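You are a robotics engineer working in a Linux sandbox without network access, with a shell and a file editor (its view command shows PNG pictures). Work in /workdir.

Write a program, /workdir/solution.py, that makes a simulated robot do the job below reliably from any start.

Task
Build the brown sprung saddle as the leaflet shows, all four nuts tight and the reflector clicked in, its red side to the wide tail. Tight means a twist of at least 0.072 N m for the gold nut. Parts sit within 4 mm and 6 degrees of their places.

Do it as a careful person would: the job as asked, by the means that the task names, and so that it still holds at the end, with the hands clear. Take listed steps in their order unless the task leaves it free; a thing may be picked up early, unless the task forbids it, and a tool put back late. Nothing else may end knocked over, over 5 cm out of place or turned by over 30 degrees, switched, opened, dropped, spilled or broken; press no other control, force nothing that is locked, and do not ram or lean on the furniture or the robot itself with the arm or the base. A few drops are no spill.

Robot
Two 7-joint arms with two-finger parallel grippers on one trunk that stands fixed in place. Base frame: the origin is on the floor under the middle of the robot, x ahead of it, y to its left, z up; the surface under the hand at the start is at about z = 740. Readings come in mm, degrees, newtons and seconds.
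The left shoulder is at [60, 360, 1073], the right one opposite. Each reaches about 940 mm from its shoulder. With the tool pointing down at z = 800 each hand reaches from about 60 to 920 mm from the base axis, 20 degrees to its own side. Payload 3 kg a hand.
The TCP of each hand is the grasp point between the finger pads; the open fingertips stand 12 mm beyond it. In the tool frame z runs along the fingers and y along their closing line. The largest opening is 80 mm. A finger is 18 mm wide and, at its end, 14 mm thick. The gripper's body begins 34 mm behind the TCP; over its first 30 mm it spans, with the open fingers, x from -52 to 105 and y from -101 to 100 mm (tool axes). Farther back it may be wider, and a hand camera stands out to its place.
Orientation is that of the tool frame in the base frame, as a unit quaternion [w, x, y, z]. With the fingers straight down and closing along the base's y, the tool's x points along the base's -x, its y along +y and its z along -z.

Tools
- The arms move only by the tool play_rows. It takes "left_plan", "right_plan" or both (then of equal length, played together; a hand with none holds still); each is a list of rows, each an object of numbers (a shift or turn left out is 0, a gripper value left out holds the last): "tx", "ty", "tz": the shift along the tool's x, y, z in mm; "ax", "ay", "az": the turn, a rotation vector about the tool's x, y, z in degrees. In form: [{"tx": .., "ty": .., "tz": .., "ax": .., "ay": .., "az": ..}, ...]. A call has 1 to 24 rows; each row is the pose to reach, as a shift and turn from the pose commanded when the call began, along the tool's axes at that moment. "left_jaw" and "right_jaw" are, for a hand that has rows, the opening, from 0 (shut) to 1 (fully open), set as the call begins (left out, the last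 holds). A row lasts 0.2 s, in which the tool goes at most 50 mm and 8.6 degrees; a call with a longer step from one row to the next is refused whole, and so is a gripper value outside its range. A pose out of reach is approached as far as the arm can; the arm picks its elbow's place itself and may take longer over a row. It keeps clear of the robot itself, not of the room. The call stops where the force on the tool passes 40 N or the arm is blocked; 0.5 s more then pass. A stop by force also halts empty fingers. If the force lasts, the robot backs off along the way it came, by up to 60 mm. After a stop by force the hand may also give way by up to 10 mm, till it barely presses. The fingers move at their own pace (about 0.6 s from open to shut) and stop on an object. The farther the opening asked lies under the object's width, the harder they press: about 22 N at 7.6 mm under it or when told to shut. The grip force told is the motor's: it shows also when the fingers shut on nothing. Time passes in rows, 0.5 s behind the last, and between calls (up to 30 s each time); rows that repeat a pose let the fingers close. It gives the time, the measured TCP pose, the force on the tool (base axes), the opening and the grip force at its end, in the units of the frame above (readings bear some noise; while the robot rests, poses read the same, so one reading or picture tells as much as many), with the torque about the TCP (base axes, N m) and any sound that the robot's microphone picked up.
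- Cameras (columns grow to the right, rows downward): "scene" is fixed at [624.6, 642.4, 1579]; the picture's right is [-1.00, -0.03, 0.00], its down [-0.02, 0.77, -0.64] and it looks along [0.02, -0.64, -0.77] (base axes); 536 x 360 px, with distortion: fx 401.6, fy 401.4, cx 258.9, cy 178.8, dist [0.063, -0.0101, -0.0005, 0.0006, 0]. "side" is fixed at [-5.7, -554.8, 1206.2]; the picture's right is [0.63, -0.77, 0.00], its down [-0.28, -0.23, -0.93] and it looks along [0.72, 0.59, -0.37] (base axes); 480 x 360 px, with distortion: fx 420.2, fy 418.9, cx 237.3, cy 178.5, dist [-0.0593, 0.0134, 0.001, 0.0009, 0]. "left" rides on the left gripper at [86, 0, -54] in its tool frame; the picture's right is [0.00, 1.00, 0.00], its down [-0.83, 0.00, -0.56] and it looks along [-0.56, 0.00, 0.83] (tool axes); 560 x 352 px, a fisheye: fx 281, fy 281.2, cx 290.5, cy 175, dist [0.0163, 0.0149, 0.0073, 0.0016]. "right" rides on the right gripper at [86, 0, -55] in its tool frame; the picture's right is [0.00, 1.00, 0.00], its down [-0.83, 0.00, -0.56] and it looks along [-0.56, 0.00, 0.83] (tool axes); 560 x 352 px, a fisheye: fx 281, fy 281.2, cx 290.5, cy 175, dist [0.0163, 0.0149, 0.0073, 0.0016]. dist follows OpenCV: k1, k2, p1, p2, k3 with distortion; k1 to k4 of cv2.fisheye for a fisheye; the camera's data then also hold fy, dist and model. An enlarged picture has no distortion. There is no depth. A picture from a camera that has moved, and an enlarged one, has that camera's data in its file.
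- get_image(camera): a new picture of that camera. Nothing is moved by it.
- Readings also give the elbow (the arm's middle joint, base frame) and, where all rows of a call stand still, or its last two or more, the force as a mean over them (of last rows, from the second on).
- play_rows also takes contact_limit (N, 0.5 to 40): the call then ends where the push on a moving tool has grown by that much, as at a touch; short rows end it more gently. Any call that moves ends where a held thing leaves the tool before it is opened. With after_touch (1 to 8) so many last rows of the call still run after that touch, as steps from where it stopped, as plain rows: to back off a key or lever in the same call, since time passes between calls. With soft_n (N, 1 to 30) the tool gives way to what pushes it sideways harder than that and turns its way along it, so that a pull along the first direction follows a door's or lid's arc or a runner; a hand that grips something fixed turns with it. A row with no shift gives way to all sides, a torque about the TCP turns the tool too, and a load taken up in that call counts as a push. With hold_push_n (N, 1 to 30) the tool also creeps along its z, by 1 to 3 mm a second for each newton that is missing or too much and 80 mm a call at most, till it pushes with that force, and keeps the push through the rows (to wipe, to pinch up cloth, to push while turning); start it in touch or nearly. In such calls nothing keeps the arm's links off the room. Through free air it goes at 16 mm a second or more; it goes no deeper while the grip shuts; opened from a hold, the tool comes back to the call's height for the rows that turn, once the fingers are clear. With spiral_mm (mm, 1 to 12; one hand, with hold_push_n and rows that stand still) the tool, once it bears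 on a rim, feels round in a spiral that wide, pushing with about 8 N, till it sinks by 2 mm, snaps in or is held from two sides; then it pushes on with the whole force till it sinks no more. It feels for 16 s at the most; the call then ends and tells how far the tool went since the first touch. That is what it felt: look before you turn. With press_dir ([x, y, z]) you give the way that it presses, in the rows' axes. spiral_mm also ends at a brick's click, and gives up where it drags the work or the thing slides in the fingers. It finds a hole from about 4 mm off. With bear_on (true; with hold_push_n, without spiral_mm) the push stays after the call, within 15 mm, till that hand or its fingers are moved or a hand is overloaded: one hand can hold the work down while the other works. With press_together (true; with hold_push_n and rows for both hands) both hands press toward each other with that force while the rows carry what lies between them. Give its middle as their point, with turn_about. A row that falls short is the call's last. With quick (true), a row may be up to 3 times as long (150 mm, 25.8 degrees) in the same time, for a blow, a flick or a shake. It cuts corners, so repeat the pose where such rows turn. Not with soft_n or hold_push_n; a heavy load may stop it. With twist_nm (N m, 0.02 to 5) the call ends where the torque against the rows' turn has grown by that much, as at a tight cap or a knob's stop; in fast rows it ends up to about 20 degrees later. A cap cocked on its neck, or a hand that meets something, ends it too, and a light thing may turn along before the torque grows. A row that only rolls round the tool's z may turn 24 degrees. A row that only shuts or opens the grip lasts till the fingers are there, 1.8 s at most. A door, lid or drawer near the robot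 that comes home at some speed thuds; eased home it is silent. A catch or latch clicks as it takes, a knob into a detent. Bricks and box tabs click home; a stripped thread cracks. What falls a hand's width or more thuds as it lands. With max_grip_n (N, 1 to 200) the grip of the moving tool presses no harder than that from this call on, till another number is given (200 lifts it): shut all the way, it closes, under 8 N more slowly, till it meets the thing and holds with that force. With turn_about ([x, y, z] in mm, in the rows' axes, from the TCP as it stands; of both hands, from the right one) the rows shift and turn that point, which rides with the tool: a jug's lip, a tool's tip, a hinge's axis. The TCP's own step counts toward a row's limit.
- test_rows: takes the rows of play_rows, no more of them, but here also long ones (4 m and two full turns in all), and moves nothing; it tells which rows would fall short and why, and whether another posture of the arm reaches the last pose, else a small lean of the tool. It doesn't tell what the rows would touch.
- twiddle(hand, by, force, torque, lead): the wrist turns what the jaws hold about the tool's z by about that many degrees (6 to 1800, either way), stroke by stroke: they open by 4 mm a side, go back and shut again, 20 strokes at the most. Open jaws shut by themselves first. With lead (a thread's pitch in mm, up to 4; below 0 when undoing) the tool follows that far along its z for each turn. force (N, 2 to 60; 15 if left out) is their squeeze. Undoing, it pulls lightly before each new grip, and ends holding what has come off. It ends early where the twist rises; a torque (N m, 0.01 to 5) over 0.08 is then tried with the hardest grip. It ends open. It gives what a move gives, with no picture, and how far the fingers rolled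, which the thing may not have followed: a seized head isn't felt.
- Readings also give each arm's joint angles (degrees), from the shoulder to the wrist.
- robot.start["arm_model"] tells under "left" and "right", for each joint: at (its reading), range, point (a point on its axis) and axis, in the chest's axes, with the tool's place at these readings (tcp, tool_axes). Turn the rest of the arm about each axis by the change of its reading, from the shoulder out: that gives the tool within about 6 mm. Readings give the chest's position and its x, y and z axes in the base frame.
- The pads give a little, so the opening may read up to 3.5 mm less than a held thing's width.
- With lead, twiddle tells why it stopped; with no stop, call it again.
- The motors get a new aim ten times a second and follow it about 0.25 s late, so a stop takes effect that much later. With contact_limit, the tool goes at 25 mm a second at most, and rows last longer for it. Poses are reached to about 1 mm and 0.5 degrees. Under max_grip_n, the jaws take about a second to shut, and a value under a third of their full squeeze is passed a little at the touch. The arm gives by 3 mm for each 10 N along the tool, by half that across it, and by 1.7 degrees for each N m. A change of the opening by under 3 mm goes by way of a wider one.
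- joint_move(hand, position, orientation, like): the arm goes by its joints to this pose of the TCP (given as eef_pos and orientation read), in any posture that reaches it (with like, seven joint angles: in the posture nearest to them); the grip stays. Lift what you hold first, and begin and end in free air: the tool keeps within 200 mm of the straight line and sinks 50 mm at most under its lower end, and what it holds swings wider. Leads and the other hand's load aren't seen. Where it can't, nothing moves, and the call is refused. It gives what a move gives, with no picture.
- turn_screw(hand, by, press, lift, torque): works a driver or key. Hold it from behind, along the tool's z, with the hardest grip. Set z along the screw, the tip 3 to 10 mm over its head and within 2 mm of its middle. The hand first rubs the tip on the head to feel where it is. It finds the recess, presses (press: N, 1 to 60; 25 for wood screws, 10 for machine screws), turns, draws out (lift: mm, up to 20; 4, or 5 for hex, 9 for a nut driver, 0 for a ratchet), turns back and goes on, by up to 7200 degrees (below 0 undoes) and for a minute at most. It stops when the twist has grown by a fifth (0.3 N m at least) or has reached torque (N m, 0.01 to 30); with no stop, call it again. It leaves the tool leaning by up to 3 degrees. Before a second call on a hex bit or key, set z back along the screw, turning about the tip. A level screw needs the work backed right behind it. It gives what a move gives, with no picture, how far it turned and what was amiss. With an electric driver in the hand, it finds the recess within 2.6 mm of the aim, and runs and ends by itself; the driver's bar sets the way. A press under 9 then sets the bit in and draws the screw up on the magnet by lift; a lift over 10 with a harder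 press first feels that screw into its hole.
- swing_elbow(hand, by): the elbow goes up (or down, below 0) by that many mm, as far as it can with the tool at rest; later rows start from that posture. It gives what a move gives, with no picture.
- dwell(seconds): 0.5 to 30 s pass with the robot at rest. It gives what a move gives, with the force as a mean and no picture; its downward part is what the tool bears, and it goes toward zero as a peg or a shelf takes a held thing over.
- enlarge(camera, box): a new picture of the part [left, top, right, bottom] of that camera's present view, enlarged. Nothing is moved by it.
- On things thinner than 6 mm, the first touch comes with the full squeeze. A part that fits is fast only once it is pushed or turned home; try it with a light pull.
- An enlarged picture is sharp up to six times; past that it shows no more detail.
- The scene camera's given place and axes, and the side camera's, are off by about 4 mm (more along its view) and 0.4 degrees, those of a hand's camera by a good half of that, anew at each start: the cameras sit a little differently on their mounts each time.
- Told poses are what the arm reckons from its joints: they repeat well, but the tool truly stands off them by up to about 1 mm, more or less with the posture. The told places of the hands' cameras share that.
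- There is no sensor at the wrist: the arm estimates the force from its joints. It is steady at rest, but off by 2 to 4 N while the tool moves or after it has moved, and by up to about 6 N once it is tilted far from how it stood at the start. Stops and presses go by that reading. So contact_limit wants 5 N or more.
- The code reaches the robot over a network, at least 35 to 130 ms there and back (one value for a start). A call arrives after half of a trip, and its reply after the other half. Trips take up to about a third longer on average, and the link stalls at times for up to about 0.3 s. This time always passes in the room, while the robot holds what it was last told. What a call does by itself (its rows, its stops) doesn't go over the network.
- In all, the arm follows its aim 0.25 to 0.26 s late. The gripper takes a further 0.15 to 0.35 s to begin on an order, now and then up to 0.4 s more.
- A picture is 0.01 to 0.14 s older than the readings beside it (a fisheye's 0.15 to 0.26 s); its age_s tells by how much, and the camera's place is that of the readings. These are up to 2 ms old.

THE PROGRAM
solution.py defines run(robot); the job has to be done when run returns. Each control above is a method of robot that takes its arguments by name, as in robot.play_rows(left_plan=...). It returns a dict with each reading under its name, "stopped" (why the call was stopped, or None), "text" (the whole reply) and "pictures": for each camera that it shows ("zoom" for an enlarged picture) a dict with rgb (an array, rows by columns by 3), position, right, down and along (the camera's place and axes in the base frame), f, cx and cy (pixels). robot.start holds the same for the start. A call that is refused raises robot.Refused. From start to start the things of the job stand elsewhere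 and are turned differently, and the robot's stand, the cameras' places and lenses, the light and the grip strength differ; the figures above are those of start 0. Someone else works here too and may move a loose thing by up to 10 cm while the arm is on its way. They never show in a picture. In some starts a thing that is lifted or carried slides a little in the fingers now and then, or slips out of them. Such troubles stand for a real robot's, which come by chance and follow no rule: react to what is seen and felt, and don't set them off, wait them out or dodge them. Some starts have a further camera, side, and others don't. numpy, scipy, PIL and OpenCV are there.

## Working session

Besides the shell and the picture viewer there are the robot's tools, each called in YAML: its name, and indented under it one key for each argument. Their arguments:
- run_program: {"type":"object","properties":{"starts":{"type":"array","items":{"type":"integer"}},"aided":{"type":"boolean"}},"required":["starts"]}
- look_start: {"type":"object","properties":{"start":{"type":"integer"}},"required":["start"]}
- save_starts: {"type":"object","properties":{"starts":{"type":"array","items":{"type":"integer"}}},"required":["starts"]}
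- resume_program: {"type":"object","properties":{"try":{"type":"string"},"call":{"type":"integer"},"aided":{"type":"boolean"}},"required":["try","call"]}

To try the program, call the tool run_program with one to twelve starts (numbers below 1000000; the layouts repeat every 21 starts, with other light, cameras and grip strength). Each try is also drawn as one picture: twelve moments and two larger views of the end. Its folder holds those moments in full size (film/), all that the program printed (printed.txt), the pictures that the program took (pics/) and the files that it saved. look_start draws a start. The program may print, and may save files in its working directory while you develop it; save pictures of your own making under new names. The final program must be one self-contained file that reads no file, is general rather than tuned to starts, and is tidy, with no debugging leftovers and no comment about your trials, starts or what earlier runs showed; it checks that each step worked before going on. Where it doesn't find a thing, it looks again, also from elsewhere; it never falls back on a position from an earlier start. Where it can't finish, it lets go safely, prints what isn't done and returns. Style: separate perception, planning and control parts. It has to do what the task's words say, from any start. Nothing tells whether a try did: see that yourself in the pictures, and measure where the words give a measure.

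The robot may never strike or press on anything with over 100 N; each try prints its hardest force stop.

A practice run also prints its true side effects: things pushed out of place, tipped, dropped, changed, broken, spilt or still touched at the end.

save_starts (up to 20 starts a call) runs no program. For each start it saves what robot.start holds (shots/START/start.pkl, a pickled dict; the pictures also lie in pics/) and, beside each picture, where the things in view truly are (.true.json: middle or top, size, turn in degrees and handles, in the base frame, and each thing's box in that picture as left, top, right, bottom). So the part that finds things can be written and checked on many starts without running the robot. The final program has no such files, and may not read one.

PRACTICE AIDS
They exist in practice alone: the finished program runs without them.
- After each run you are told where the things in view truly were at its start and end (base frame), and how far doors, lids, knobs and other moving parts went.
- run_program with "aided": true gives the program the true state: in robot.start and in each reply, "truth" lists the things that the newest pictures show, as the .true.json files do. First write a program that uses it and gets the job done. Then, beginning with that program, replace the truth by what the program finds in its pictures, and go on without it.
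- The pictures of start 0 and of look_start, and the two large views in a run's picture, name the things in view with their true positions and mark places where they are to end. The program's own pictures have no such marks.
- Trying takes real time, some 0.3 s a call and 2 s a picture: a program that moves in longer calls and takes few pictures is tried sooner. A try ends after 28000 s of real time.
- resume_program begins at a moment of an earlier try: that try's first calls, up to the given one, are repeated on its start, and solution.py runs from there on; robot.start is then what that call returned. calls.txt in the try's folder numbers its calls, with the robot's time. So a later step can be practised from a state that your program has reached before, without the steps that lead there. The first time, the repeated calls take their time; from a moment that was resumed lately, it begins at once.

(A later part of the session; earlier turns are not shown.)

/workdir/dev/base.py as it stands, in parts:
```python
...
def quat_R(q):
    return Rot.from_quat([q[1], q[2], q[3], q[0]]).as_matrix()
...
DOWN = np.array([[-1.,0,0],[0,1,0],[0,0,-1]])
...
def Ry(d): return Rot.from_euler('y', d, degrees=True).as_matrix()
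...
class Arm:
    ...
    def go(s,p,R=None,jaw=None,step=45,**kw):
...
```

run_program:
  starts: [0]
  aided: true

```text
start 0: the program ran to its end; ended at 5 s after 5 calls; force stops 0; side effects: none; picture: runs/002_start0/film.png
truly, at the start (base frame, mm): wide coil spring middle [593.0, 236.0, 775.0], turned -177.0 degrees; large spring cap middle [641.0, 168.0, 761.0], turned -73.0 degrees; wide coil spring middle [557.0, 320.0, 775.0], turned -168.0 degrees; large spring cap middle [625.0, 298.0, 758.0], turned 167.0 degrees; slim coil spring middle [633.0, -316.0, 775.0], turned 6.0 degrees; small spring cap middle [862.0, -226.0, 749.0], turned -54.0 degrees; slim coil spring middle [629.0, -222.0, 775.0], turned 28.0 degrees; small spring cap middle [551.0, -338.0, 758.0], turned 81.0 degrees; rail frame middle [765.0, 245.0, 770.0], turned -90.0 degrees; gold nut middle [700.0, -190.0, 768.0], turned -90.0 degrees; gold nut middle [700.0, -245.0, 768.0], turned -73.0 degrees; gold nut middle [752.0, -190.0, 768.0], turned -56.0 degrees; gold nut middle [752.0, -245.0, 768.0], turned -39.0 degrees; tail reflector middle [808.0, -170.0, 772.0], turned -119.0 degrees; brown saddle middle [690.0, 0.0, 825.0], turned -90.0 degrees; saddle work board middle [690.0, 0.0, 777.0], turned -90.0 degrees
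truly, at the end (base frame, mm): wide coil spring middle [593.0, 236.0, 775.0], turned -177.0 degrees; large spring cap middle [641.0, 168.0, 761.0], turned -73.0 degrees; wide coil spring middle [557.0, 320.0, 775.0], turned -168.0 degrees; large spring cap middle [625.0, 298.0, 758.0], turned 167.0 degrees; slim coil spring middle [633.0, -316.0, 775.0], turned 6.0 degrees; small spring cap middle [862.0, -226.0, 749.0], turned -54.0 degrees; slim coil spring middle [629.0, -222.0, 775.0], turned 28.0 degrees; small spring cap middle [551.0, -338.0, 758.0], turned 81.0 degrees; rail frame middle [765.0, 245.0, 770.0], turned -90.0 degrees; gold nut middle [700.0, -190.0, 768.0], turned -90.0 degrees; gold nut middle [700.0, -245.0, 768.0], turned -73.0 degrees; gold nut middle [752.0, -190.0, 768.0], turned -56.0 degrees; gold nut middle [752.0, -245.0, 768.0], turned -39.0 degrees; tail reflector middle [808.0, -170.0, 772.0], turned -119.0 degrees; brown saddle middle [690.0, 0.0, 825.0], turned -90.0 degrees; saddle work board middle [690.0, 0.0, 777.0], turned -90.0 degrees
 1397.9]
right joints allow a turn about the tool's z of: [120.0, -260.0]
chest position: [0.1, 0.2, 1073.2]
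chest axes: [[1.0, -0.0001, -0.0002], [0.0001, 1.0, -0.0001], [0.0002, 0.0001, 1.0]]
dict_keys(['stopped', 'text', 'time', 'left_eef_pos', 'left_orientation', 'left_contact_force', 'left_torque', 'left_gripper_width', 'left_grip_force', 'left_joint angles', 'left_elbow', 'right_eef_pos', 'right_orientation', 'right_contact_force', 'right_torque', 'right_gripper_width', 'right_grip_force', 'right_joint angles', 'right_elbow', "right joints allow a turn about the tool's z of", 'chest position', 'chest axes', 'truth', 'pictures']) []
time: 3.7
left_eef_pos: [759.9, -0.6, 1019.2]
left_orientation: [0.0, 0.0, 1.0, 0.0]
left_contact_force: [-0.2, -1.3, -0.5]
left_torque: [-0.1, -0.1, -0.29]
left_gripper_width: 79.9
left_grip_force: 0.1
left_joint angles: [24.1, 57.1, 8.1, 37.9, -6.8, 85.3, 29.1]
left_elbow: [338.0, 223.0, 1176.0]
right_eef_pos: [499.8, -349.9, 1100.1]
right_orientation: [0.002, 0.0, 1.0, 0.0]
right_contact_force: [-1.7, 1.9, -0.2]
right_torque: [-0.26, -0.2, -0.1]
right_gripper_width: 79.9
right_grip_force: 0.2
right_joint angles: [2.2, -20.0, -0.8, 135.6, -0.3, 64.3, 1.6]
right_elbow: [28.9, -362.1, 1398.1]
left joints allow a turn about the tool's z of: [240.0, -90.0]
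chest position: [0.0, 0.1, 1073.2]
chest axes: [[1.0, -0.0001, -0.0001], [0.0001, 1.0, 0.0], [0.0001, 0.0, 1.0]]
time: 4.9
left_eef_pos: [798.4, 0.0, 1040.1]
left_orientation: [0.09, 0.0, 0.996, 0.0]
left_contact_force: [1.1, -2.1, -0.3]
left_torque: [0.03, 0.08, -0.11]
left_gripper_width: 79.9
left_grip_force: 0.0
left_joint angles: [25.9, 64.8, 5.2, 23.1, -9.5, 83.1, 28.1]
left_elbow: [346.0, 212.9, 1133.0]
right_eef_pos: [499.7, -349.9, 1100.1]
right_orientation: [0.002, 0.0, 1.0, 0.0]
right_contact_force: [-0.5, 2.2, 0.0]
right_torque: [-0.22, -0.13, -0.08]
right_gripper_width: 79.9
right_grip_force: 0.2
right_joint angles: [2.2, -20.0, -0.8, 135.6, -0.3, 64.3, 1.6]
right_elbow: [28.9, -362.1, 1398.1]
left joints allow a turn about the tool's z of: [0.0, 0.0]
chest position: [-0.1, 0.1, 1073.2]
chest axes: [[1.0, 0.0, 0.0], [0.0, 1.0, 0.0], [0.0, 0.0, 1.0]]
taken
1.62 times; it has an f, cx and cy of its own {'position': array([7.0470e+02, 2.0000e-01, 1.0786e+03]), 'right': array([ 0.    ,  1.    , -0.0011]), 'down': array([0.7124, 0.0008, 0.7019]), 'along': array([ 0.7019, -0.0009, -0.7124]), 'f': 456.5, 'cx': 304.7, 'cy': 221.8, 'age_s': 0.219, 'rgb': (560, 560, 3)}
```

```bash
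cd /workdir; ls -R runs/002_start0; cat runs/002_start0/calls.txt; head -30 runs/002_start0/printed.txt; ls pics
```

```text
runs/002_start0:
calls.txt
film
film.png
pics
printed.txt
solution.py

runs/002_start0/film:
00_0s.png
01_0s.png
02_0s.png
03_5s.png
04_5s.png
05_5s.png
06_5s.png
07_5s.png
08_5s.png
09_5s.png
10_5s.png
11_5s.png

runs/002_start0/pics:
000_left.json
000_left.png
000_right.json
000_right.png
000_scene.json
000_scene.png
000_side.json
000_side.png
004_left.json
004_left.png
005_zoom.json
005_zoom.png
1 1.2 s play_rows
2 3.7 s play_rows
3 4.9 s play_rows
4 5.0 s get_image
5 5.1 s enlarge
time: 1.2
left_eef_pos: [536.7, 203.4, 1132.9]
left_orientation: [0.0, -0.001, 1.0, -0.001]
left_contact_force: [1.4, -0.7, -1.0]
left_torque: [-0.02, -0.01, -0.16]
left_gripper_width: 79.9
left_grip_force: 0.0
left_joint angles: [11.9, -10.3, 5.9, 121.0, 1.2, 69.2, 17.3]
left_elbow: [82.0, 346.9, 1399.0]
right_eef_pos: [500.2, -350.3, 1099.4]
right_orientation: [0.003, 0.0, 1.0, 0.002]
right_contact_force: [-1.3, 1.7, -1.2]
right_torque: [-0.24, -0.08, -0.03]
right_gripper_width: 79.9
right_grip_force: 0.0
right_joint angles: [2.2, -20.0, -1.0, 135.7, -0.2, 64.1, 1.4]
right_elbow: [28.9, -363.0, 1397.9]
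right joints allow a turn about the tool's z of: [120.0, -260.0]
chest position: [0.1, 0.2, 1073.2]
chest axes: [[1.0, -0.0001, -0.0002], [0.0001, 1.0, -0.0001], [0.0002, 0.0001, 1.0]]
dict_keys(['stopped', 'text', 'time', 'left_eef_pos', 'left_orientation', 'left_contact_force', 'left_torque', 'left_gripper_width', 'left_grip_force', 'left_joint angles', 'left_elbow', 'right_eef_pos', 'right_orientation', 'right_contact_force', 'right_torque', 'right_gripper_width', 'right_grip_force', 'right_joint angles', 'right_elbow', "right joints allow a turn about the tool's z of", 'chest position', 'chest axes', 'truth', 'pictures']) []
time: 3.7
left_eef_pos: [759.9, -0.6, 1019.2]
left_orientation: [0.0, 0.0, 1.0, 0.0]
left_contact_force: [-0.2, -1.3, -0.5]
left_torque: [-0.1, -0.1, -0.29]
left_gripper_width: 79.9
left_grip_force: 0.1
left_joint angles: [24.1, 57.1, 8.1, 37.9, -6.8, 85.3, 29.1]
left_elbow: [338.0, 223.0, 1176.0]
```

View /workdir/runs/002_start0/film.png

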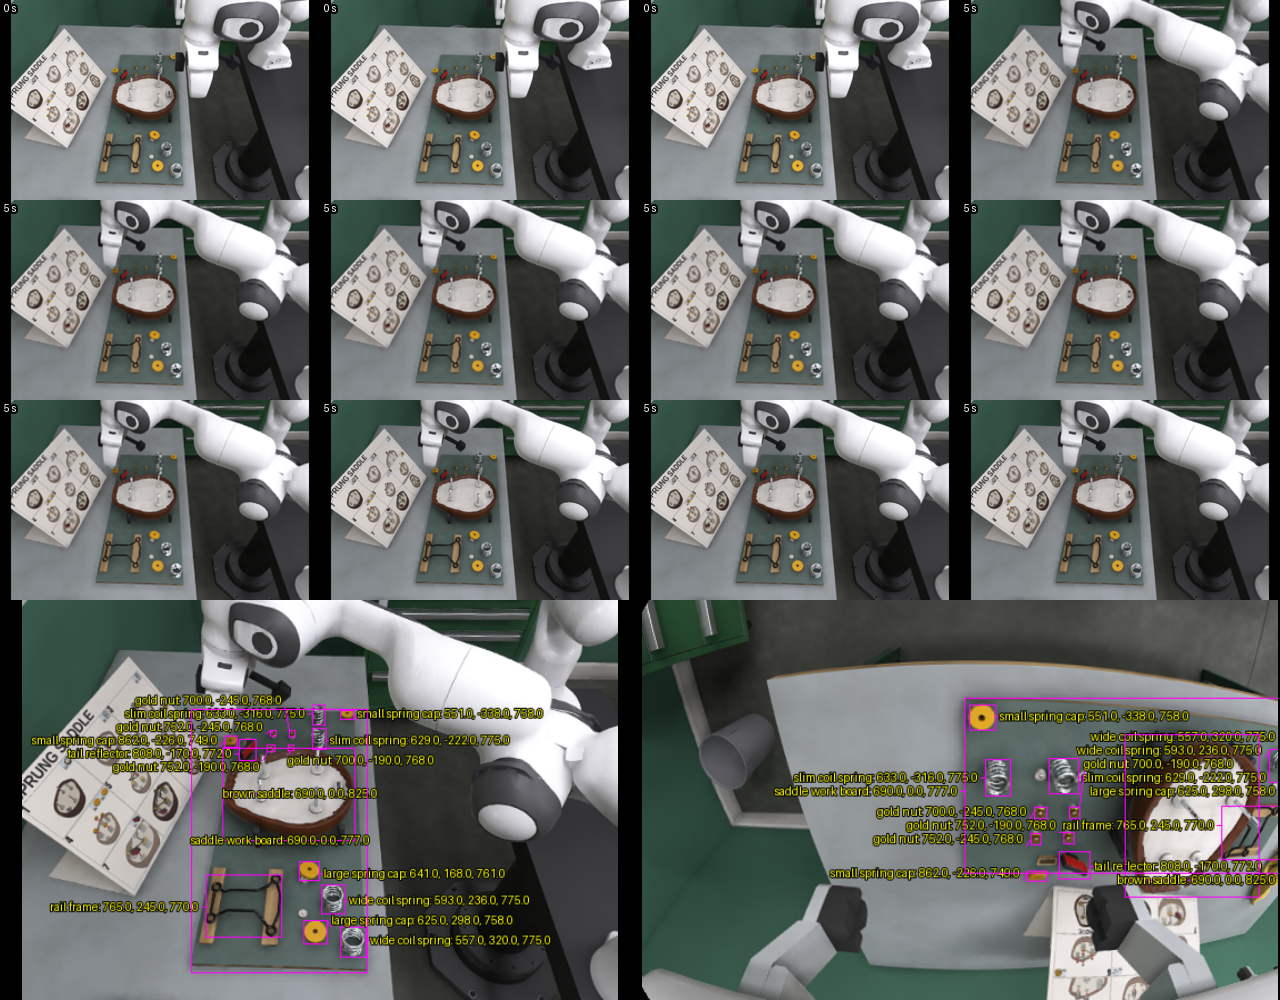

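```bash
cd /workdir; python3 -c "
import cv2
im=cv2.imread('runs/002_start0/pics/005_zoom.png'); cv2.imwrite('view/a.png',cv2.resize(cv2.rotate(im,cv2.ROTATE_180),None,fx=2,fy=2,interpolation=cv2.INTER_CUBIC))"
```

```text
(no output)
```

View /workdir/view/a.png

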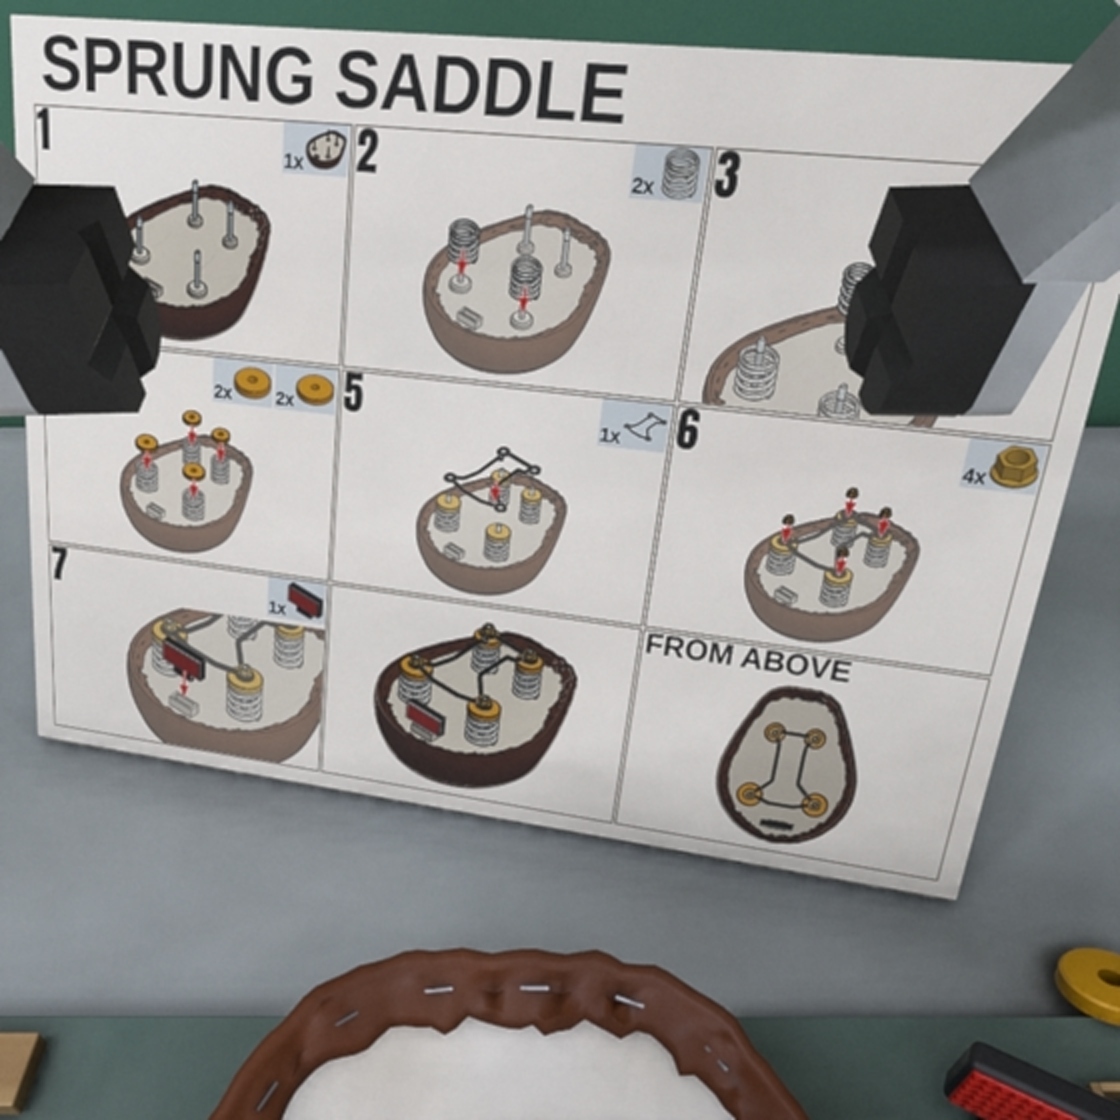

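```bash
cd /workdir; cat >> dev/base.py <<'EOF'

def project(pic, P):
    P=np.atleast_2d(np.asarray(P,float))-pic['position']
    c=np.c_[P@pic['right'],P@pic['down'],P@pic['along']]
    fy=pic.get('fy',pic['f'])
    m=pic.get('model')
    if m=='fisheye':
        r=np.hypot(c[:,0],c[:,1]); th=np.arctan2(r,c[:,2]); k=pic['dist']
        td=th*(1+k[0]*th**2+k[1]*th**4+k[2]*th**6+k[3]*th**8)
        x=c[:,0]*td/np.maximum(r,1e-9); y=c[:,1]*td/np.maximum(r,1e-9)
    else:
        x=c[:,0]/c[:,2]; y=c[:,1]/c[:,2]
        if m=='radial':
            k=pic['dist']; r2=x*x+y*y; g=1+k[0]*r2+k[1]*r2**2+k[4]*r2**3
            x,y=x*g+2*k[2]*x*y+k[3]*(r2+2*x*x), y*g+k[2]*(r2+2*y*y)+2*k[3]*x*y
    return np.c_[pic['cx']+pic['f']*x,pic['cy']+fy*y]

def zoom_at(robot,cam,pic,P,rad):
    uv=project(pic,P)[0]; d=np.linalg.norm(np.array(P)-pic['position']); h=max(pic['f']*rad/d,10)
    H,W=pic['rgb'].shape[:2]
    box=[max(0,uv[0]-h),max(0,uv[1]-h),min(W,uv[0]+h),min(H,uv[1]+h)]
    r=robot.enlarge(camera=cam,box=[int(round(b)) for b in box])
    print(P,box,r['text'],r['pictures']['zoom']['rgb'].shape, r['pictures']['zoom']['f'])
    return r['pictures']['zoom']
EOF
cat dev/base.py > solution.py; cat >> solution.py <<'EOF'

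def run(robot):
    L=Arm(robot,'left'); Rr=Arm(robot,'right')
    r=Rr.go([500,-350,1100])
    r=L.go([700,0,1100], Ry(-22)@DOWN)
    p=robot.get_image(camera='left')['pictures']['left']
    for b in [(225,130,295,200),(280,130,350,200),(225,175,295,245),(280,175,350,245)]:
        robot.enlarge(camera='left',box=list(b))
    L.go([700,0,960], DOWN)
    p=robot.get_image(camera='left')['pictures']['left']
    zoom_at(robot,'left',p,[690,0,840],140)
    L.go([600,0,930], DOWN)
    p=robot.get_image(camera='left')['pictures']['left']
    zoom_at(robot,'left',p,[590,0,830],35)
    zoom_at(robot,'left',p,[635,55,860],50)
    zoom_at(robot,'left',p,[745,40,860],50)
    L.go([760,245,860], DOWN)
    p=robot.get_image(camera='left')['pictures']['left']
    zoom_at(robot,'left',p,[765,245,770],100)
    L.go([600,240,850], DOWN)
    p=robot.get_image(camera='left')['pictures']['left']
    zoom_at(robot,'left',p,[593,236,775],40)
    zoom_at(robot,'left',p,[641,168,761],40)
    zoom_at(robot,'left',p,[765,245,770],100)
    Rr.go([500,-250,1000],DOWN)
    Rr.go([620,-220,850],DOWN)
    p=robot.get_image(camera='right')['pictures']['right']
    zoom_at(robot,'right',p,[629,-222,775],40)
    zoom_at(robot,'right',p,[700,-190,768],20)
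    Rr.go([770,-220,830],DOWN)
    p=robot.get_image(camera='right')['pictures']['right']
    zoom_at(robot,'right',p,[752,-245,768],20)
    zoom_at(robot,'right',p,[808,-170,772],45)
    zoom_at(robot,'right',p,[862,-226,749],30)
EOF
```

```text
(no output)
```

run_program:
  starts: [0]
  aided: true

```text
start 0: the program ran to its end; ended at 17 s after 33 calls; force stops 0; side effects: none; picture: runs/003_start0/film.png
truly, at the start (base frame, mm): wide coil spring middle [593.0, 236.0, 775.0], turned -177.0 degrees; large spring cap middle [641.0, 168.0, 761.0], turned -73.0 degrees; wide coil spring middle [557.0, 320.0, 775.0], turned -168.0 degrees; large spring cap middle [625.0, 298.0, 758.0], turned 167.0 degrees; slim coil spring middle [633.0, -316.0, 775.0], turned 6.0 degrees; small spring cap middle [862.0, -226.0, 749.0], turned -54.0 degrees; slim coil spring middle [629.0, -222.0, 775.0], turned 28.0 degrees; small spring cap middle [551.0, -338.0, 758.0], turned 81.0 degrees; rail frame middle [765.0, 245.0, 770.0], turned -90.0 degrees; gold nut middle [700.0, -190.0, 768.0], turned -90.0 degrees; gold nut middle [700.0, -245.0, 768.0], turned -73.0 degrees; gold nut middle [752.0, -190.0, 768.0], turned -56.0 degrees; gold nut middle [752.0, -245.0, 768.0], turned -39.0 degrees; tail reflector middle [808.0, -170.0, 772.0], turned -119.0 degrees; brown saddle middle [690.0, 0.0, 825.0], turned -90.0 degrees; saddle work board middle [690.0, 0.0, 777.0], turned -90.0 degrees
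truly, at the end (base frame, mm): wide coil spring middle [559.0, 195.0, 775.0], turned 177.0 degrees; large spring cap middle [641.0, 168.0, 761.0], turned -73.0 degrees; wide coil spring middle [557.0, 320.0, 775.0], turned -168.0 degrees; large spring cap middle [625.0, 298.0, 758.0], turned 167.0 degrees; slim coil spring middle [633.0, -316.0, 775.0], turned 6.0 degrees; small spring cap middle [862.0, -226.0, 749.0], turned -54.0 degrees; slim coil spring middle [629.0, -222.0, 775.0], turned 28.0 degrees; small spring cap middle [551.0, -338.0, 758.0], turned 81.0 degrees; rail frame middle [765.0, 245.0, 770.0], turned -90.0 degrees; gold nut middle [700.0, -190.0, 768.0], turned -90.0 degrees; gold nut middle [700.0, -245.0, 768.0], turned -73.0 degrees; gold nut middle [752.0, -190.0, 768.0], turned -56.0 degrees; gold nut middle [752.0, -245.0, 768.0], turned -39.0 degrees; tail reflector middle [808.0, -170.0, 772.0], turned -119.0 degrees; brown saddle middle [690.0, 0.0, 825.0], turned -90.0 degrees; saddle work board middle [690.0, 0.0, 777.0], turned -90.0 degrees
7)] 0.95 times; it has an f, cx and cy of its own (560, 560, 3) 267.8
[590, 0, 830] [np.float64(231.1113845438112), np.float64(78.12761663329431), np.float64(345.584020783359), np.float64(192.6002528728421)] 4.62 times; it has an f, cx and cy of its own (560, 560, 3) 1298.9
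[635, 55, 860] [np.float64(298.33622313995204), np.float64(144.75413323259454), np.float64(453.32238576000384), np.float64(299.74029585264634)] 2.98 times; it has an f, cx and cy of its own (560, 560, 3) 838.4
[745, 40, 860] [np.float64(281.1681893379877), np.float64(256.2003370523638), np.float64(387.2089075062108), 352] 4.38 times; it has an f, cx and cy of its own (560, 560, 3) 1230.1
[765, 245, 770] [np.float64(124.86262384455904), 0, np.float64(457.18588408946164), np.float64(330.44506290589766)] 1.30 times; it has an f, cx and cy of its own (560, 560, 3) 364.8
[593, 236, 775] [np.float64(211.8220533948504), np.float64(84.64816969260836), np.float64(359.8854314132451), np.float64(232.71154771100305)] 3.58 times; it has an f, cx and cy of its own (560, 560, 3) 1005.1
[641, 168, 761] [np.float64(135.45725258043353), np.float64(151.8302445327799), np.float64(245.6202468450599), np.float64(261.9932387974062)] 4.20 times; it has an f, cx and cy of its own (560, 560, 3) 1181.4
[765, 245, 770] [np.float64(197.5377283667148), np.float64(210.6217155962373), np.float64(395.0392706695993), 352] 2.38 times; it has an f, cx and cy of its own (560, 560, 3) 667.8
[629, -222, 775] [np.float64(217.6139666269846), np.float64(117.13876378708551), np.float64(357.53964625066544), np.float64(257.0644434107664)] 3.81 times; it has an f, cx and cy of its own (560, 560, 3) 1071.3
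[700, -190, 768] [np.float64(304.8842810281861), np.float64(230.65556444470295), np.float64(356.63549903824304), np.float64(282.4067824547599)] 7.43 times; it has an f, cx and cy of its own (560, 560, 3) 2089.0
[752, -245, 768] [np.float64(198.0771782084735), np.float64(113.98611357660383), np.float64(279.496830825125), np.float64(195.40576619325537)] 6.53 times; it has an f, cx and cy of its own (560, 560, 3) 1835.2
[808, -170, 772] [np.float64(299.5287902749361), np.float64(167.12386429887184), np.float64(443.5798937795279), np.float64(311.1749678034637)] 3.20 times; it has an f, cx and cy of its own (560, 560, 3) 899.8
[862, -226, 749] [np.float64(244.10282117242232), np.float64(227.17451047251998), np.float64(319.17414564561153), np.float64(302.2458349457092)] 6.64 times; it has an f, cx and cy of its own (560, 560, 3) 1865.2
```

```bash
cd /workdir; cat > dev/mont.py <<'EOF'
import sys,cv2,glob,numpy as np,os
def mont(files,out,cols=3,size=560,rot=False):
    ims=[]
    for f in files:
        im=cv2.imread(f) if isinstance(f,str) else f
        if rot: im=cv2.rotate(im,cv2.ROTATE_180)
        s=size/max(im.shape[:2]); im=cv2.resize(im,None,fx=s,fy=s,interpolation=cv2.INTER_CUBIC if s>1 else cv2.INTER_AREA)
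        if isinstance(f,str): cv2.putText(im,os.path.basename(f)[:-4],(5,18),0,0.55,(0,255,255),1)
        ims.append(im)
    H=max(i.shape[0] for i in ims)
    ims=[cv2.copyMakeBorder(i,0,H-i.shape[0],0,size-i.shape[1],0) for i in ims]
    while len(ims)%cols: ims.append(np.zeros_like(ims[0]))
    cv2.imwrite(out,np.vstack([np.hstack(ims[i:i+cols]) for i in range(0,len(ims),cols)]))
if __name__=='__main__':
    out,cols,size,rot=sys.argv[1],int(sys.argv[2]),int(sys.argv[3]),int(sys.argv[4])
    mont(sys.argv[5:],out,cols,size,rot)
EOF
ls runs/003_start0/pics/*zoom.png; F=(runs/003_start0/pics/*zoom.png); python3 dev/mont.py view/a.png 2 700 1 ${F[@]:0:4}; python3 dev/mont.py view/b.png 3 560 1 ${F[@]:4:6};  python3 dev/mont.py view/c.png 3 560 1 ${F[@]:10:9}
```

```text
runs/003_start0/pics/004_zoom.png
runs/003_start0/pics/005_zoom.png
runs/003_start0/pics/006_zoom.png
runs/003_start0/pics/007_zoom.png
runs/003_start0/pics/011_zoom.png
runs/003_start0/pics/014_zoom.png
runs/003_start0/pics/015_zoom.png
runs/003_start0/pics/016_zoom.png
runs/003_start0/pics/019_zoom.png
runs/003_start0/pics/023_zoom.png
runs/003_start0/pics/024_zoom.png
runs/003_start0/pics/025_zoom.png
runs/003_start0/pics/029_zoom.png
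runs/003_start0/pics/030_zoom.png
runs/003_start0/pics/034_zoom.png
runs/003_start0/pics/035_zoom.png
runs/003_start0/pics/036_zoom.png
```

View /workdir/view/a.png

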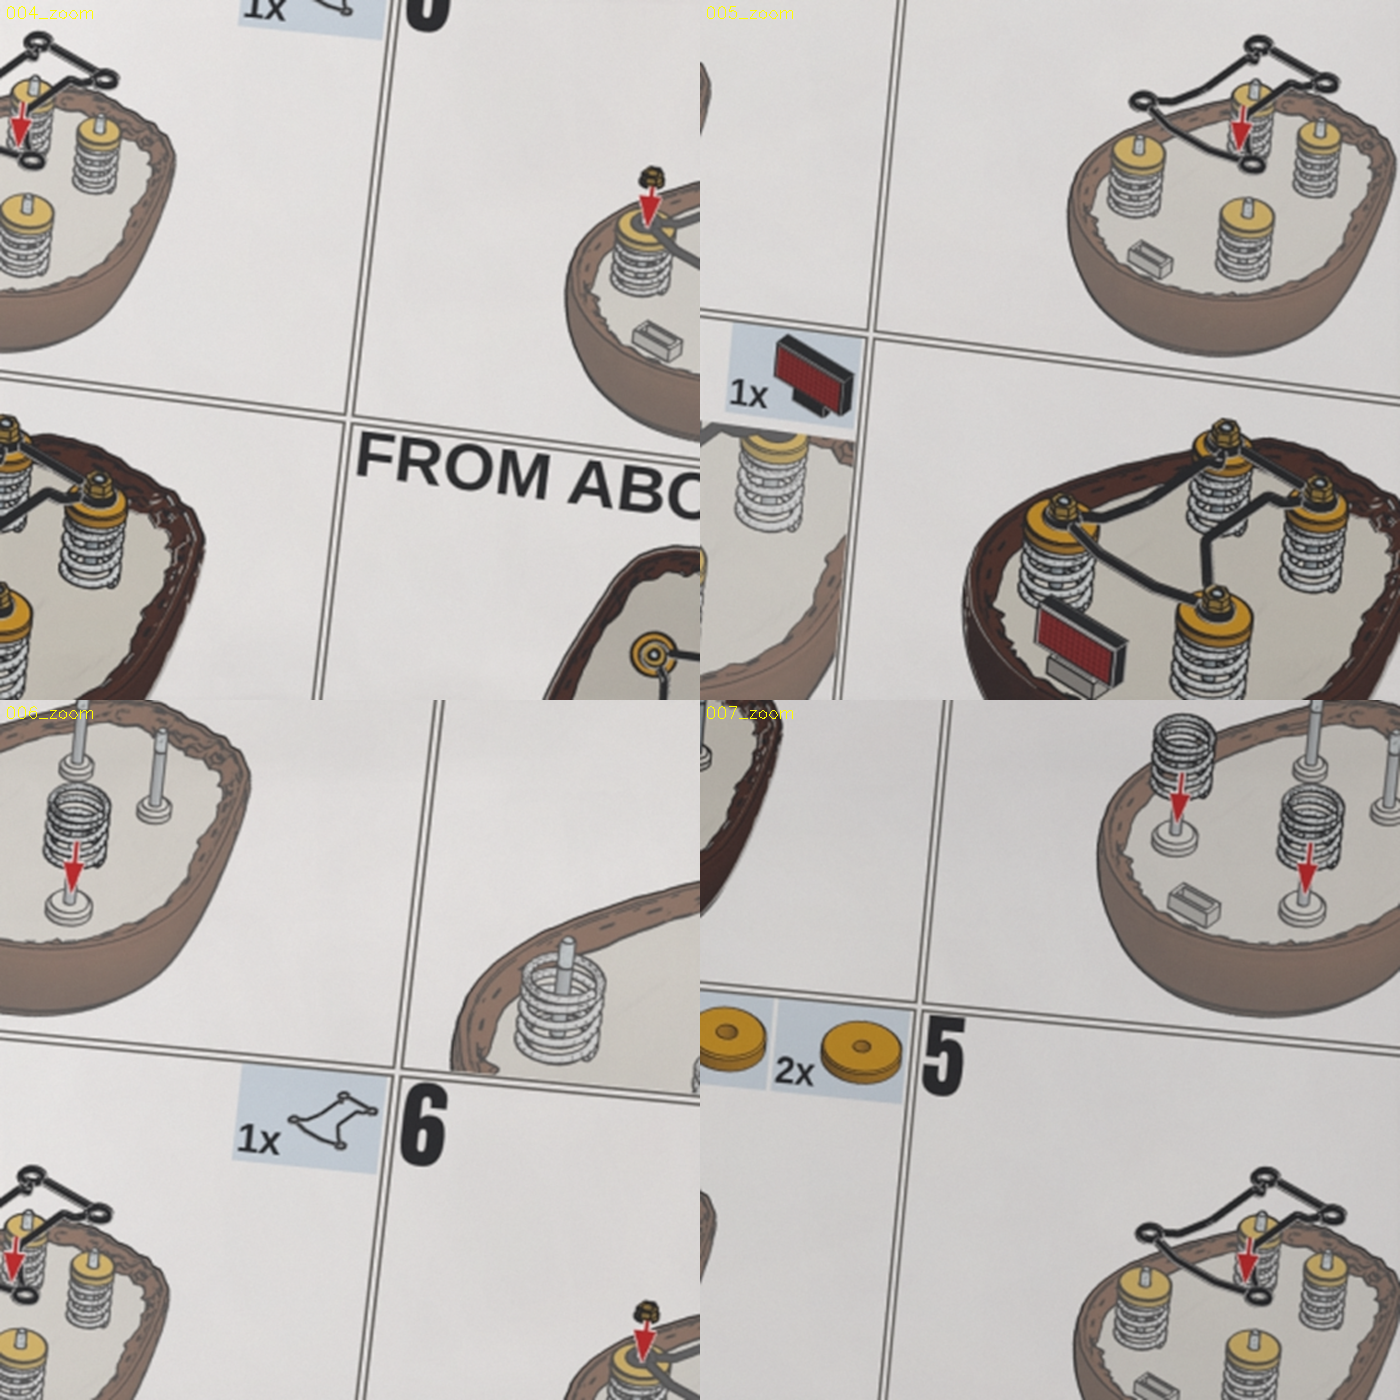

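View /workdir/view/b.png

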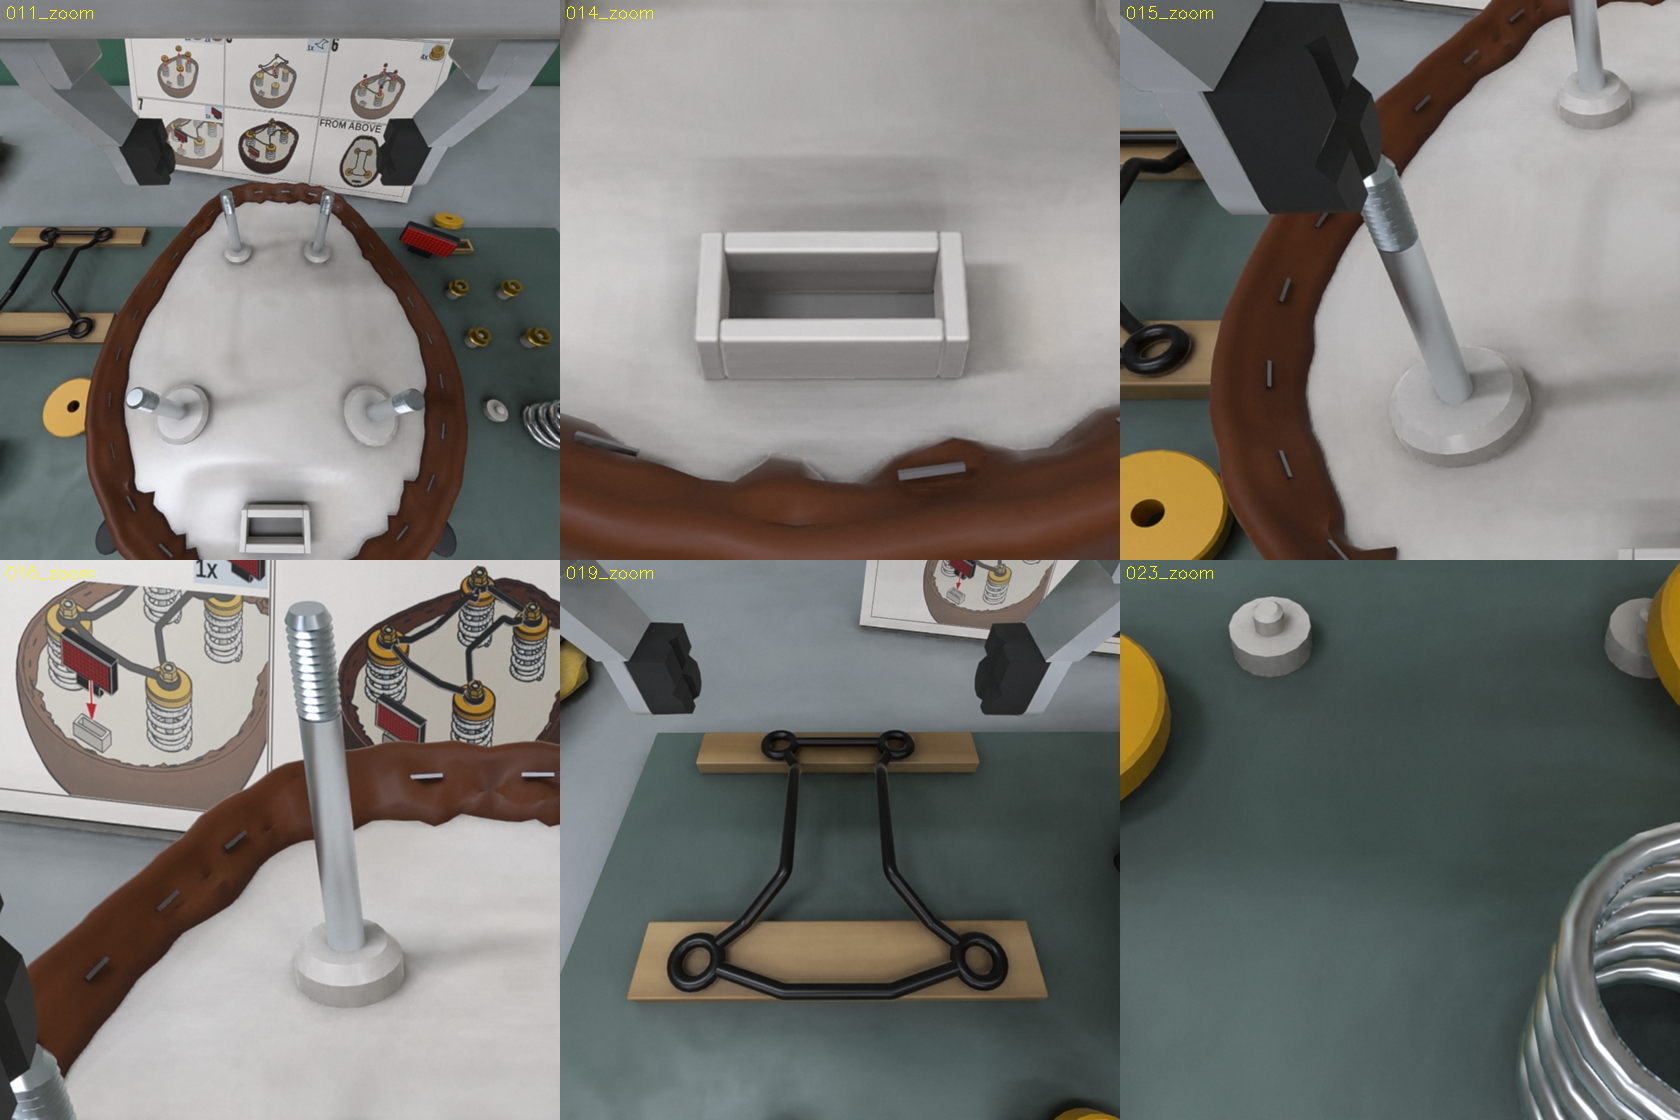

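View /workdir/view/c.png

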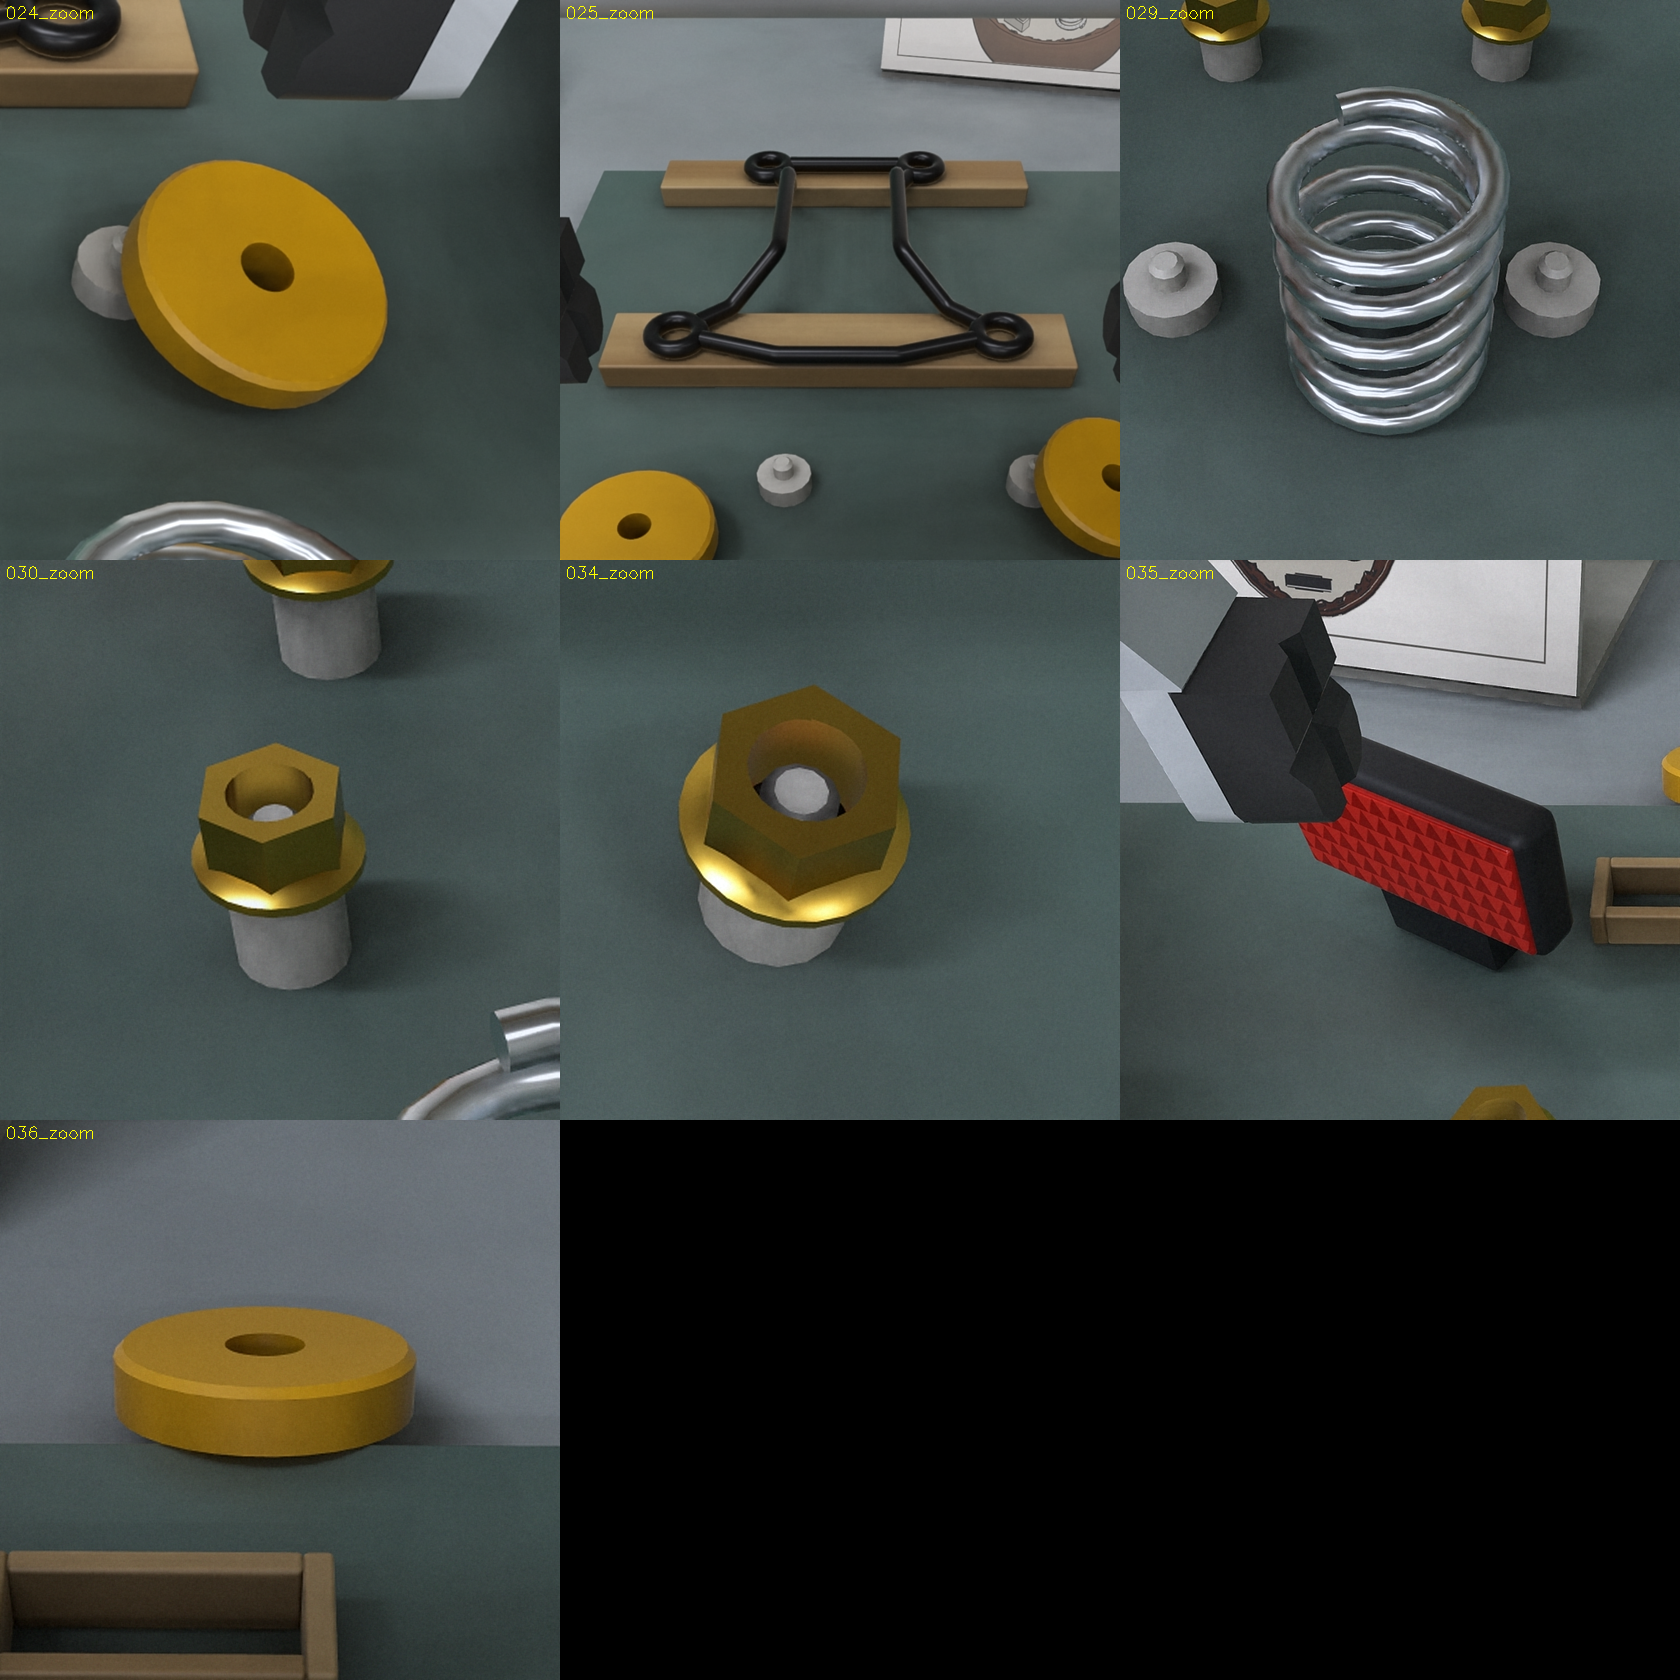

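```bash
cd /workdir; python3 - <<'EOF'
import sys; sys.path.insert(0,'dev')
from base import *
np.set_printoptions(precision=2,suppress=True,linewidth=160)
for s in range(0,20):
    d=pickle.load(open(f'shots/{s}/start.pkl','rb'))
    o=[]
    for h in ['left','right']:
        p=d['pictures'][h]; R=quat_R(d[h+'_orientation']); t=np.array(d[h+'_eef_pos'])
        o+= [R.T@(p['position']-t), R.T@p['along'], p['f'],p['cx'],p['cy'],p['rgb'].shape[:2],p.get('model')]
    print(s,*o[:7],o[7],o[9], d['pictures']['scene']['rgb'].shape[:2], 'side' in d['pictures'], d['arm_model']['left']['point'][0])
m=d['arm_model']['left']; P=np.array(m['point']); print(np.linalg.norm(P[3]-P[1]),np.linalg.norm(P[4]-P[3]),np.linalg.norm(np.array(m['tcp'])-P[4]))
EOF
python3 -c "import torch" ; python3 -c "import numba"; python3 -c "import matplotlib; print('mpl')"; python3 -c "import sklearn"; python3 -c "import mujoco"; pip list 2>/dev/null | head -30
```

```text
0 [ 85.3    0.16 -54.1 ] [-0.56 -0.    0.83] 281.0 290.5 175.0 (352, 560) fisheye [ 86.48   0.21 -54.95] 281.0 (360, 536) True [60.0, 360.0, 0.0]
1 [ 85.6   -0.43 -54.5 ] [-0.56  0.    0.83] 281.0 290.5 175.0 (352, 560) fisheye [ 84.62   0.42 -54.76] 281.0 (360, 536) True [60.0, 360.0, 0.0]
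2 [ 85.9    0.17 -54.4 ] [-0.56 -0.    0.83] 281.0 290.5 175.0 (352, 560) fisheye [ 85.3   -0.64 -55.  ] 281.0 (360, 536) True [60.0, 360.0, 0.0]
3 [ 86.11   0.14 -54.33] [-0.56 -0.    0.83] 281.0 290.5 175.0 (352, 560) fisheye [ 85.49  -0.59 -54.97] 281.0 (360, 536) True [60.0, 360.0, 0.0]
4 [ 85.9   0.1 -54.5] [-0.56 -0.    0.83] 281.0 290.5 175.0 (352, 560) fisheye [ 85.9   -0.93 -54.8 ] 281.0 (360, 536) True [60.0, 360.0, 0.0]
5 [ 85.5  -0.3 -54.2] [-0.56 -0.    0.83] 281.0 290.5 175.0 (352, 560) fisheye [ 85.81   1.1  -54.83] 281.0 (360, 536) True [60.0, 360.0, 0.0]
6 [ 85.5    0.17 -54.5 ] [-0.56  0.    0.83] 281.0 290.5 175.0 (352, 560) fisheye [ 86.4   0.2 -55. ] 281.0 (360, 536) True [60.0, 360.0, 0.0]
7 [ 85.5   -0.03 -54.7 ] [-0.56 -0.    0.83] 281.0 290.5 175.0 (352, 560) fisheye [ 85.2   0.8 -54.8] 281.0 (360, 536) True [60.0, 360.0, 0.0]
8 [ 85.3    0.27 -54.6 ] [-0.56  0.    0.83] 281.0 290.5 175.0 (352, 560) fisheye [ 86.5   0.1 -54.7] 281.0 (360, 536) True [60.0, 360.0, 0.0]
9 [ 85.29  -0.13 -54.47] [-0.56  0.    0.83] 281.0 290.5 175.0 (352, 560) fisheye [ 85.8   1.  -54.8] 281.0 (360, 536) True [60.0, 360.0, 0.0]
10 [ 85.6   0.3 -54.4] [-0.56 -0.    0.83] 281.0 290.5 175.0 (352, 560) fisheye [ 86.    -0.83 -54.8 ] 281.0 (360, 536) True [60.0, 360.0, 0.0]
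11 [ 85.7  -0.2 -54.4] [-0.56 -0.    0.83] 281.0 290.5 175.0 (352, 560) fisheye [ 84.7    0.07 -54.7 ] 281.0 (360, 536) True [60.0, 360.0, 0.0]
12 [ 86.     0.37 -54.3 ] [-0.56 -0.    0.83] 281.0 290.5 175.0 (352, 560) fisheye [ 85.2   -0.73 -54.8 ] 281.0 (360, 536) True [60.0, 360.0, 0.0]
13 [ 85.21  -0.03 -54.33] [-0.56  0.    0.83] 281.0 290.5 175.0 (352, 560) fisheye [ 85.69   0.37 -54.77] 281.0 (360, 536) True [60.0, 360.0, 0.0]
14 [ 85.9   -0.44 -54.3 ] [-0.56 -0.    0.83] 281.0 290.5 175.0 (352, 560) fisheye [ 84.79   0.3  -54.77] 281.0 (360, 536) True [60.0, 360.0, 0.0]
15 [ 85.9  -0.4 -54.5] [-0.56  0.    0.83] 281.0 290.5 175.0 (352, 560) fisheye [ 85.1   0.3 -54.9] 281.0 (360, 536) True [60.0, 360.0, 0.0]
16 [ 85.31   0.3  -54.53] [-0.56 -0.    0.83] 281.0 290.5 175.0 (352, 560) fisheye [ 86.1    0.77 -55.2 ] 281.0 (360, 536) True [60.0, 360.0, 0.0]
17 [ 85.9   0.  -54.3] [-0.56 -0.    0.83] 281.0 290.5 175.0 (352, 560) fisheye [ 85.01  -0.13 -54.83] 281.0 (360, 536) True [60.0, 360.0, 0.0]
18 [ 85.6   0.  -54.4] [-0.56  0.    0.83] 281.0 290.5 175.0 (352, 560) fisheye [ 85.5   0.6 -54.6] 281.0 (360, 536) True [60.0, 360.0, 0.0]
19 [ 85.5   0.4 -54.6] [-0.56  0.    0.83] 281.0 290.5 175.0 (352, 560) fisheye [ 86.5  -0.3 -54.8] 281.0 (360, 536) True [60.0, 360.0, 0.0]
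326.609629374273 392.6882987816163 224.9431483730945Traceback (most recent call last):
  File "<string>", line 1, in <module>
    import torch
ModuleNotFoundError: No module named 'torch'
Traceback (most recent call last):
  File "<string>", line 1, in <module>
    import numba
ModuleNotFoundError: No module named 'numba'
Traceback (most recent call last):
  File "<string>", line 1, in <module>
    import matplotlib; print('mpl')
    ^^^^^^^^^^^^^^^^^
ModuleNotFoundError: No module named 'matplotlib'
Traceback (most recent call last):
  File "<string>", line 1, in <module>
    import sklearn
ModuleNotFoundError: No module named 'sklearn'
```

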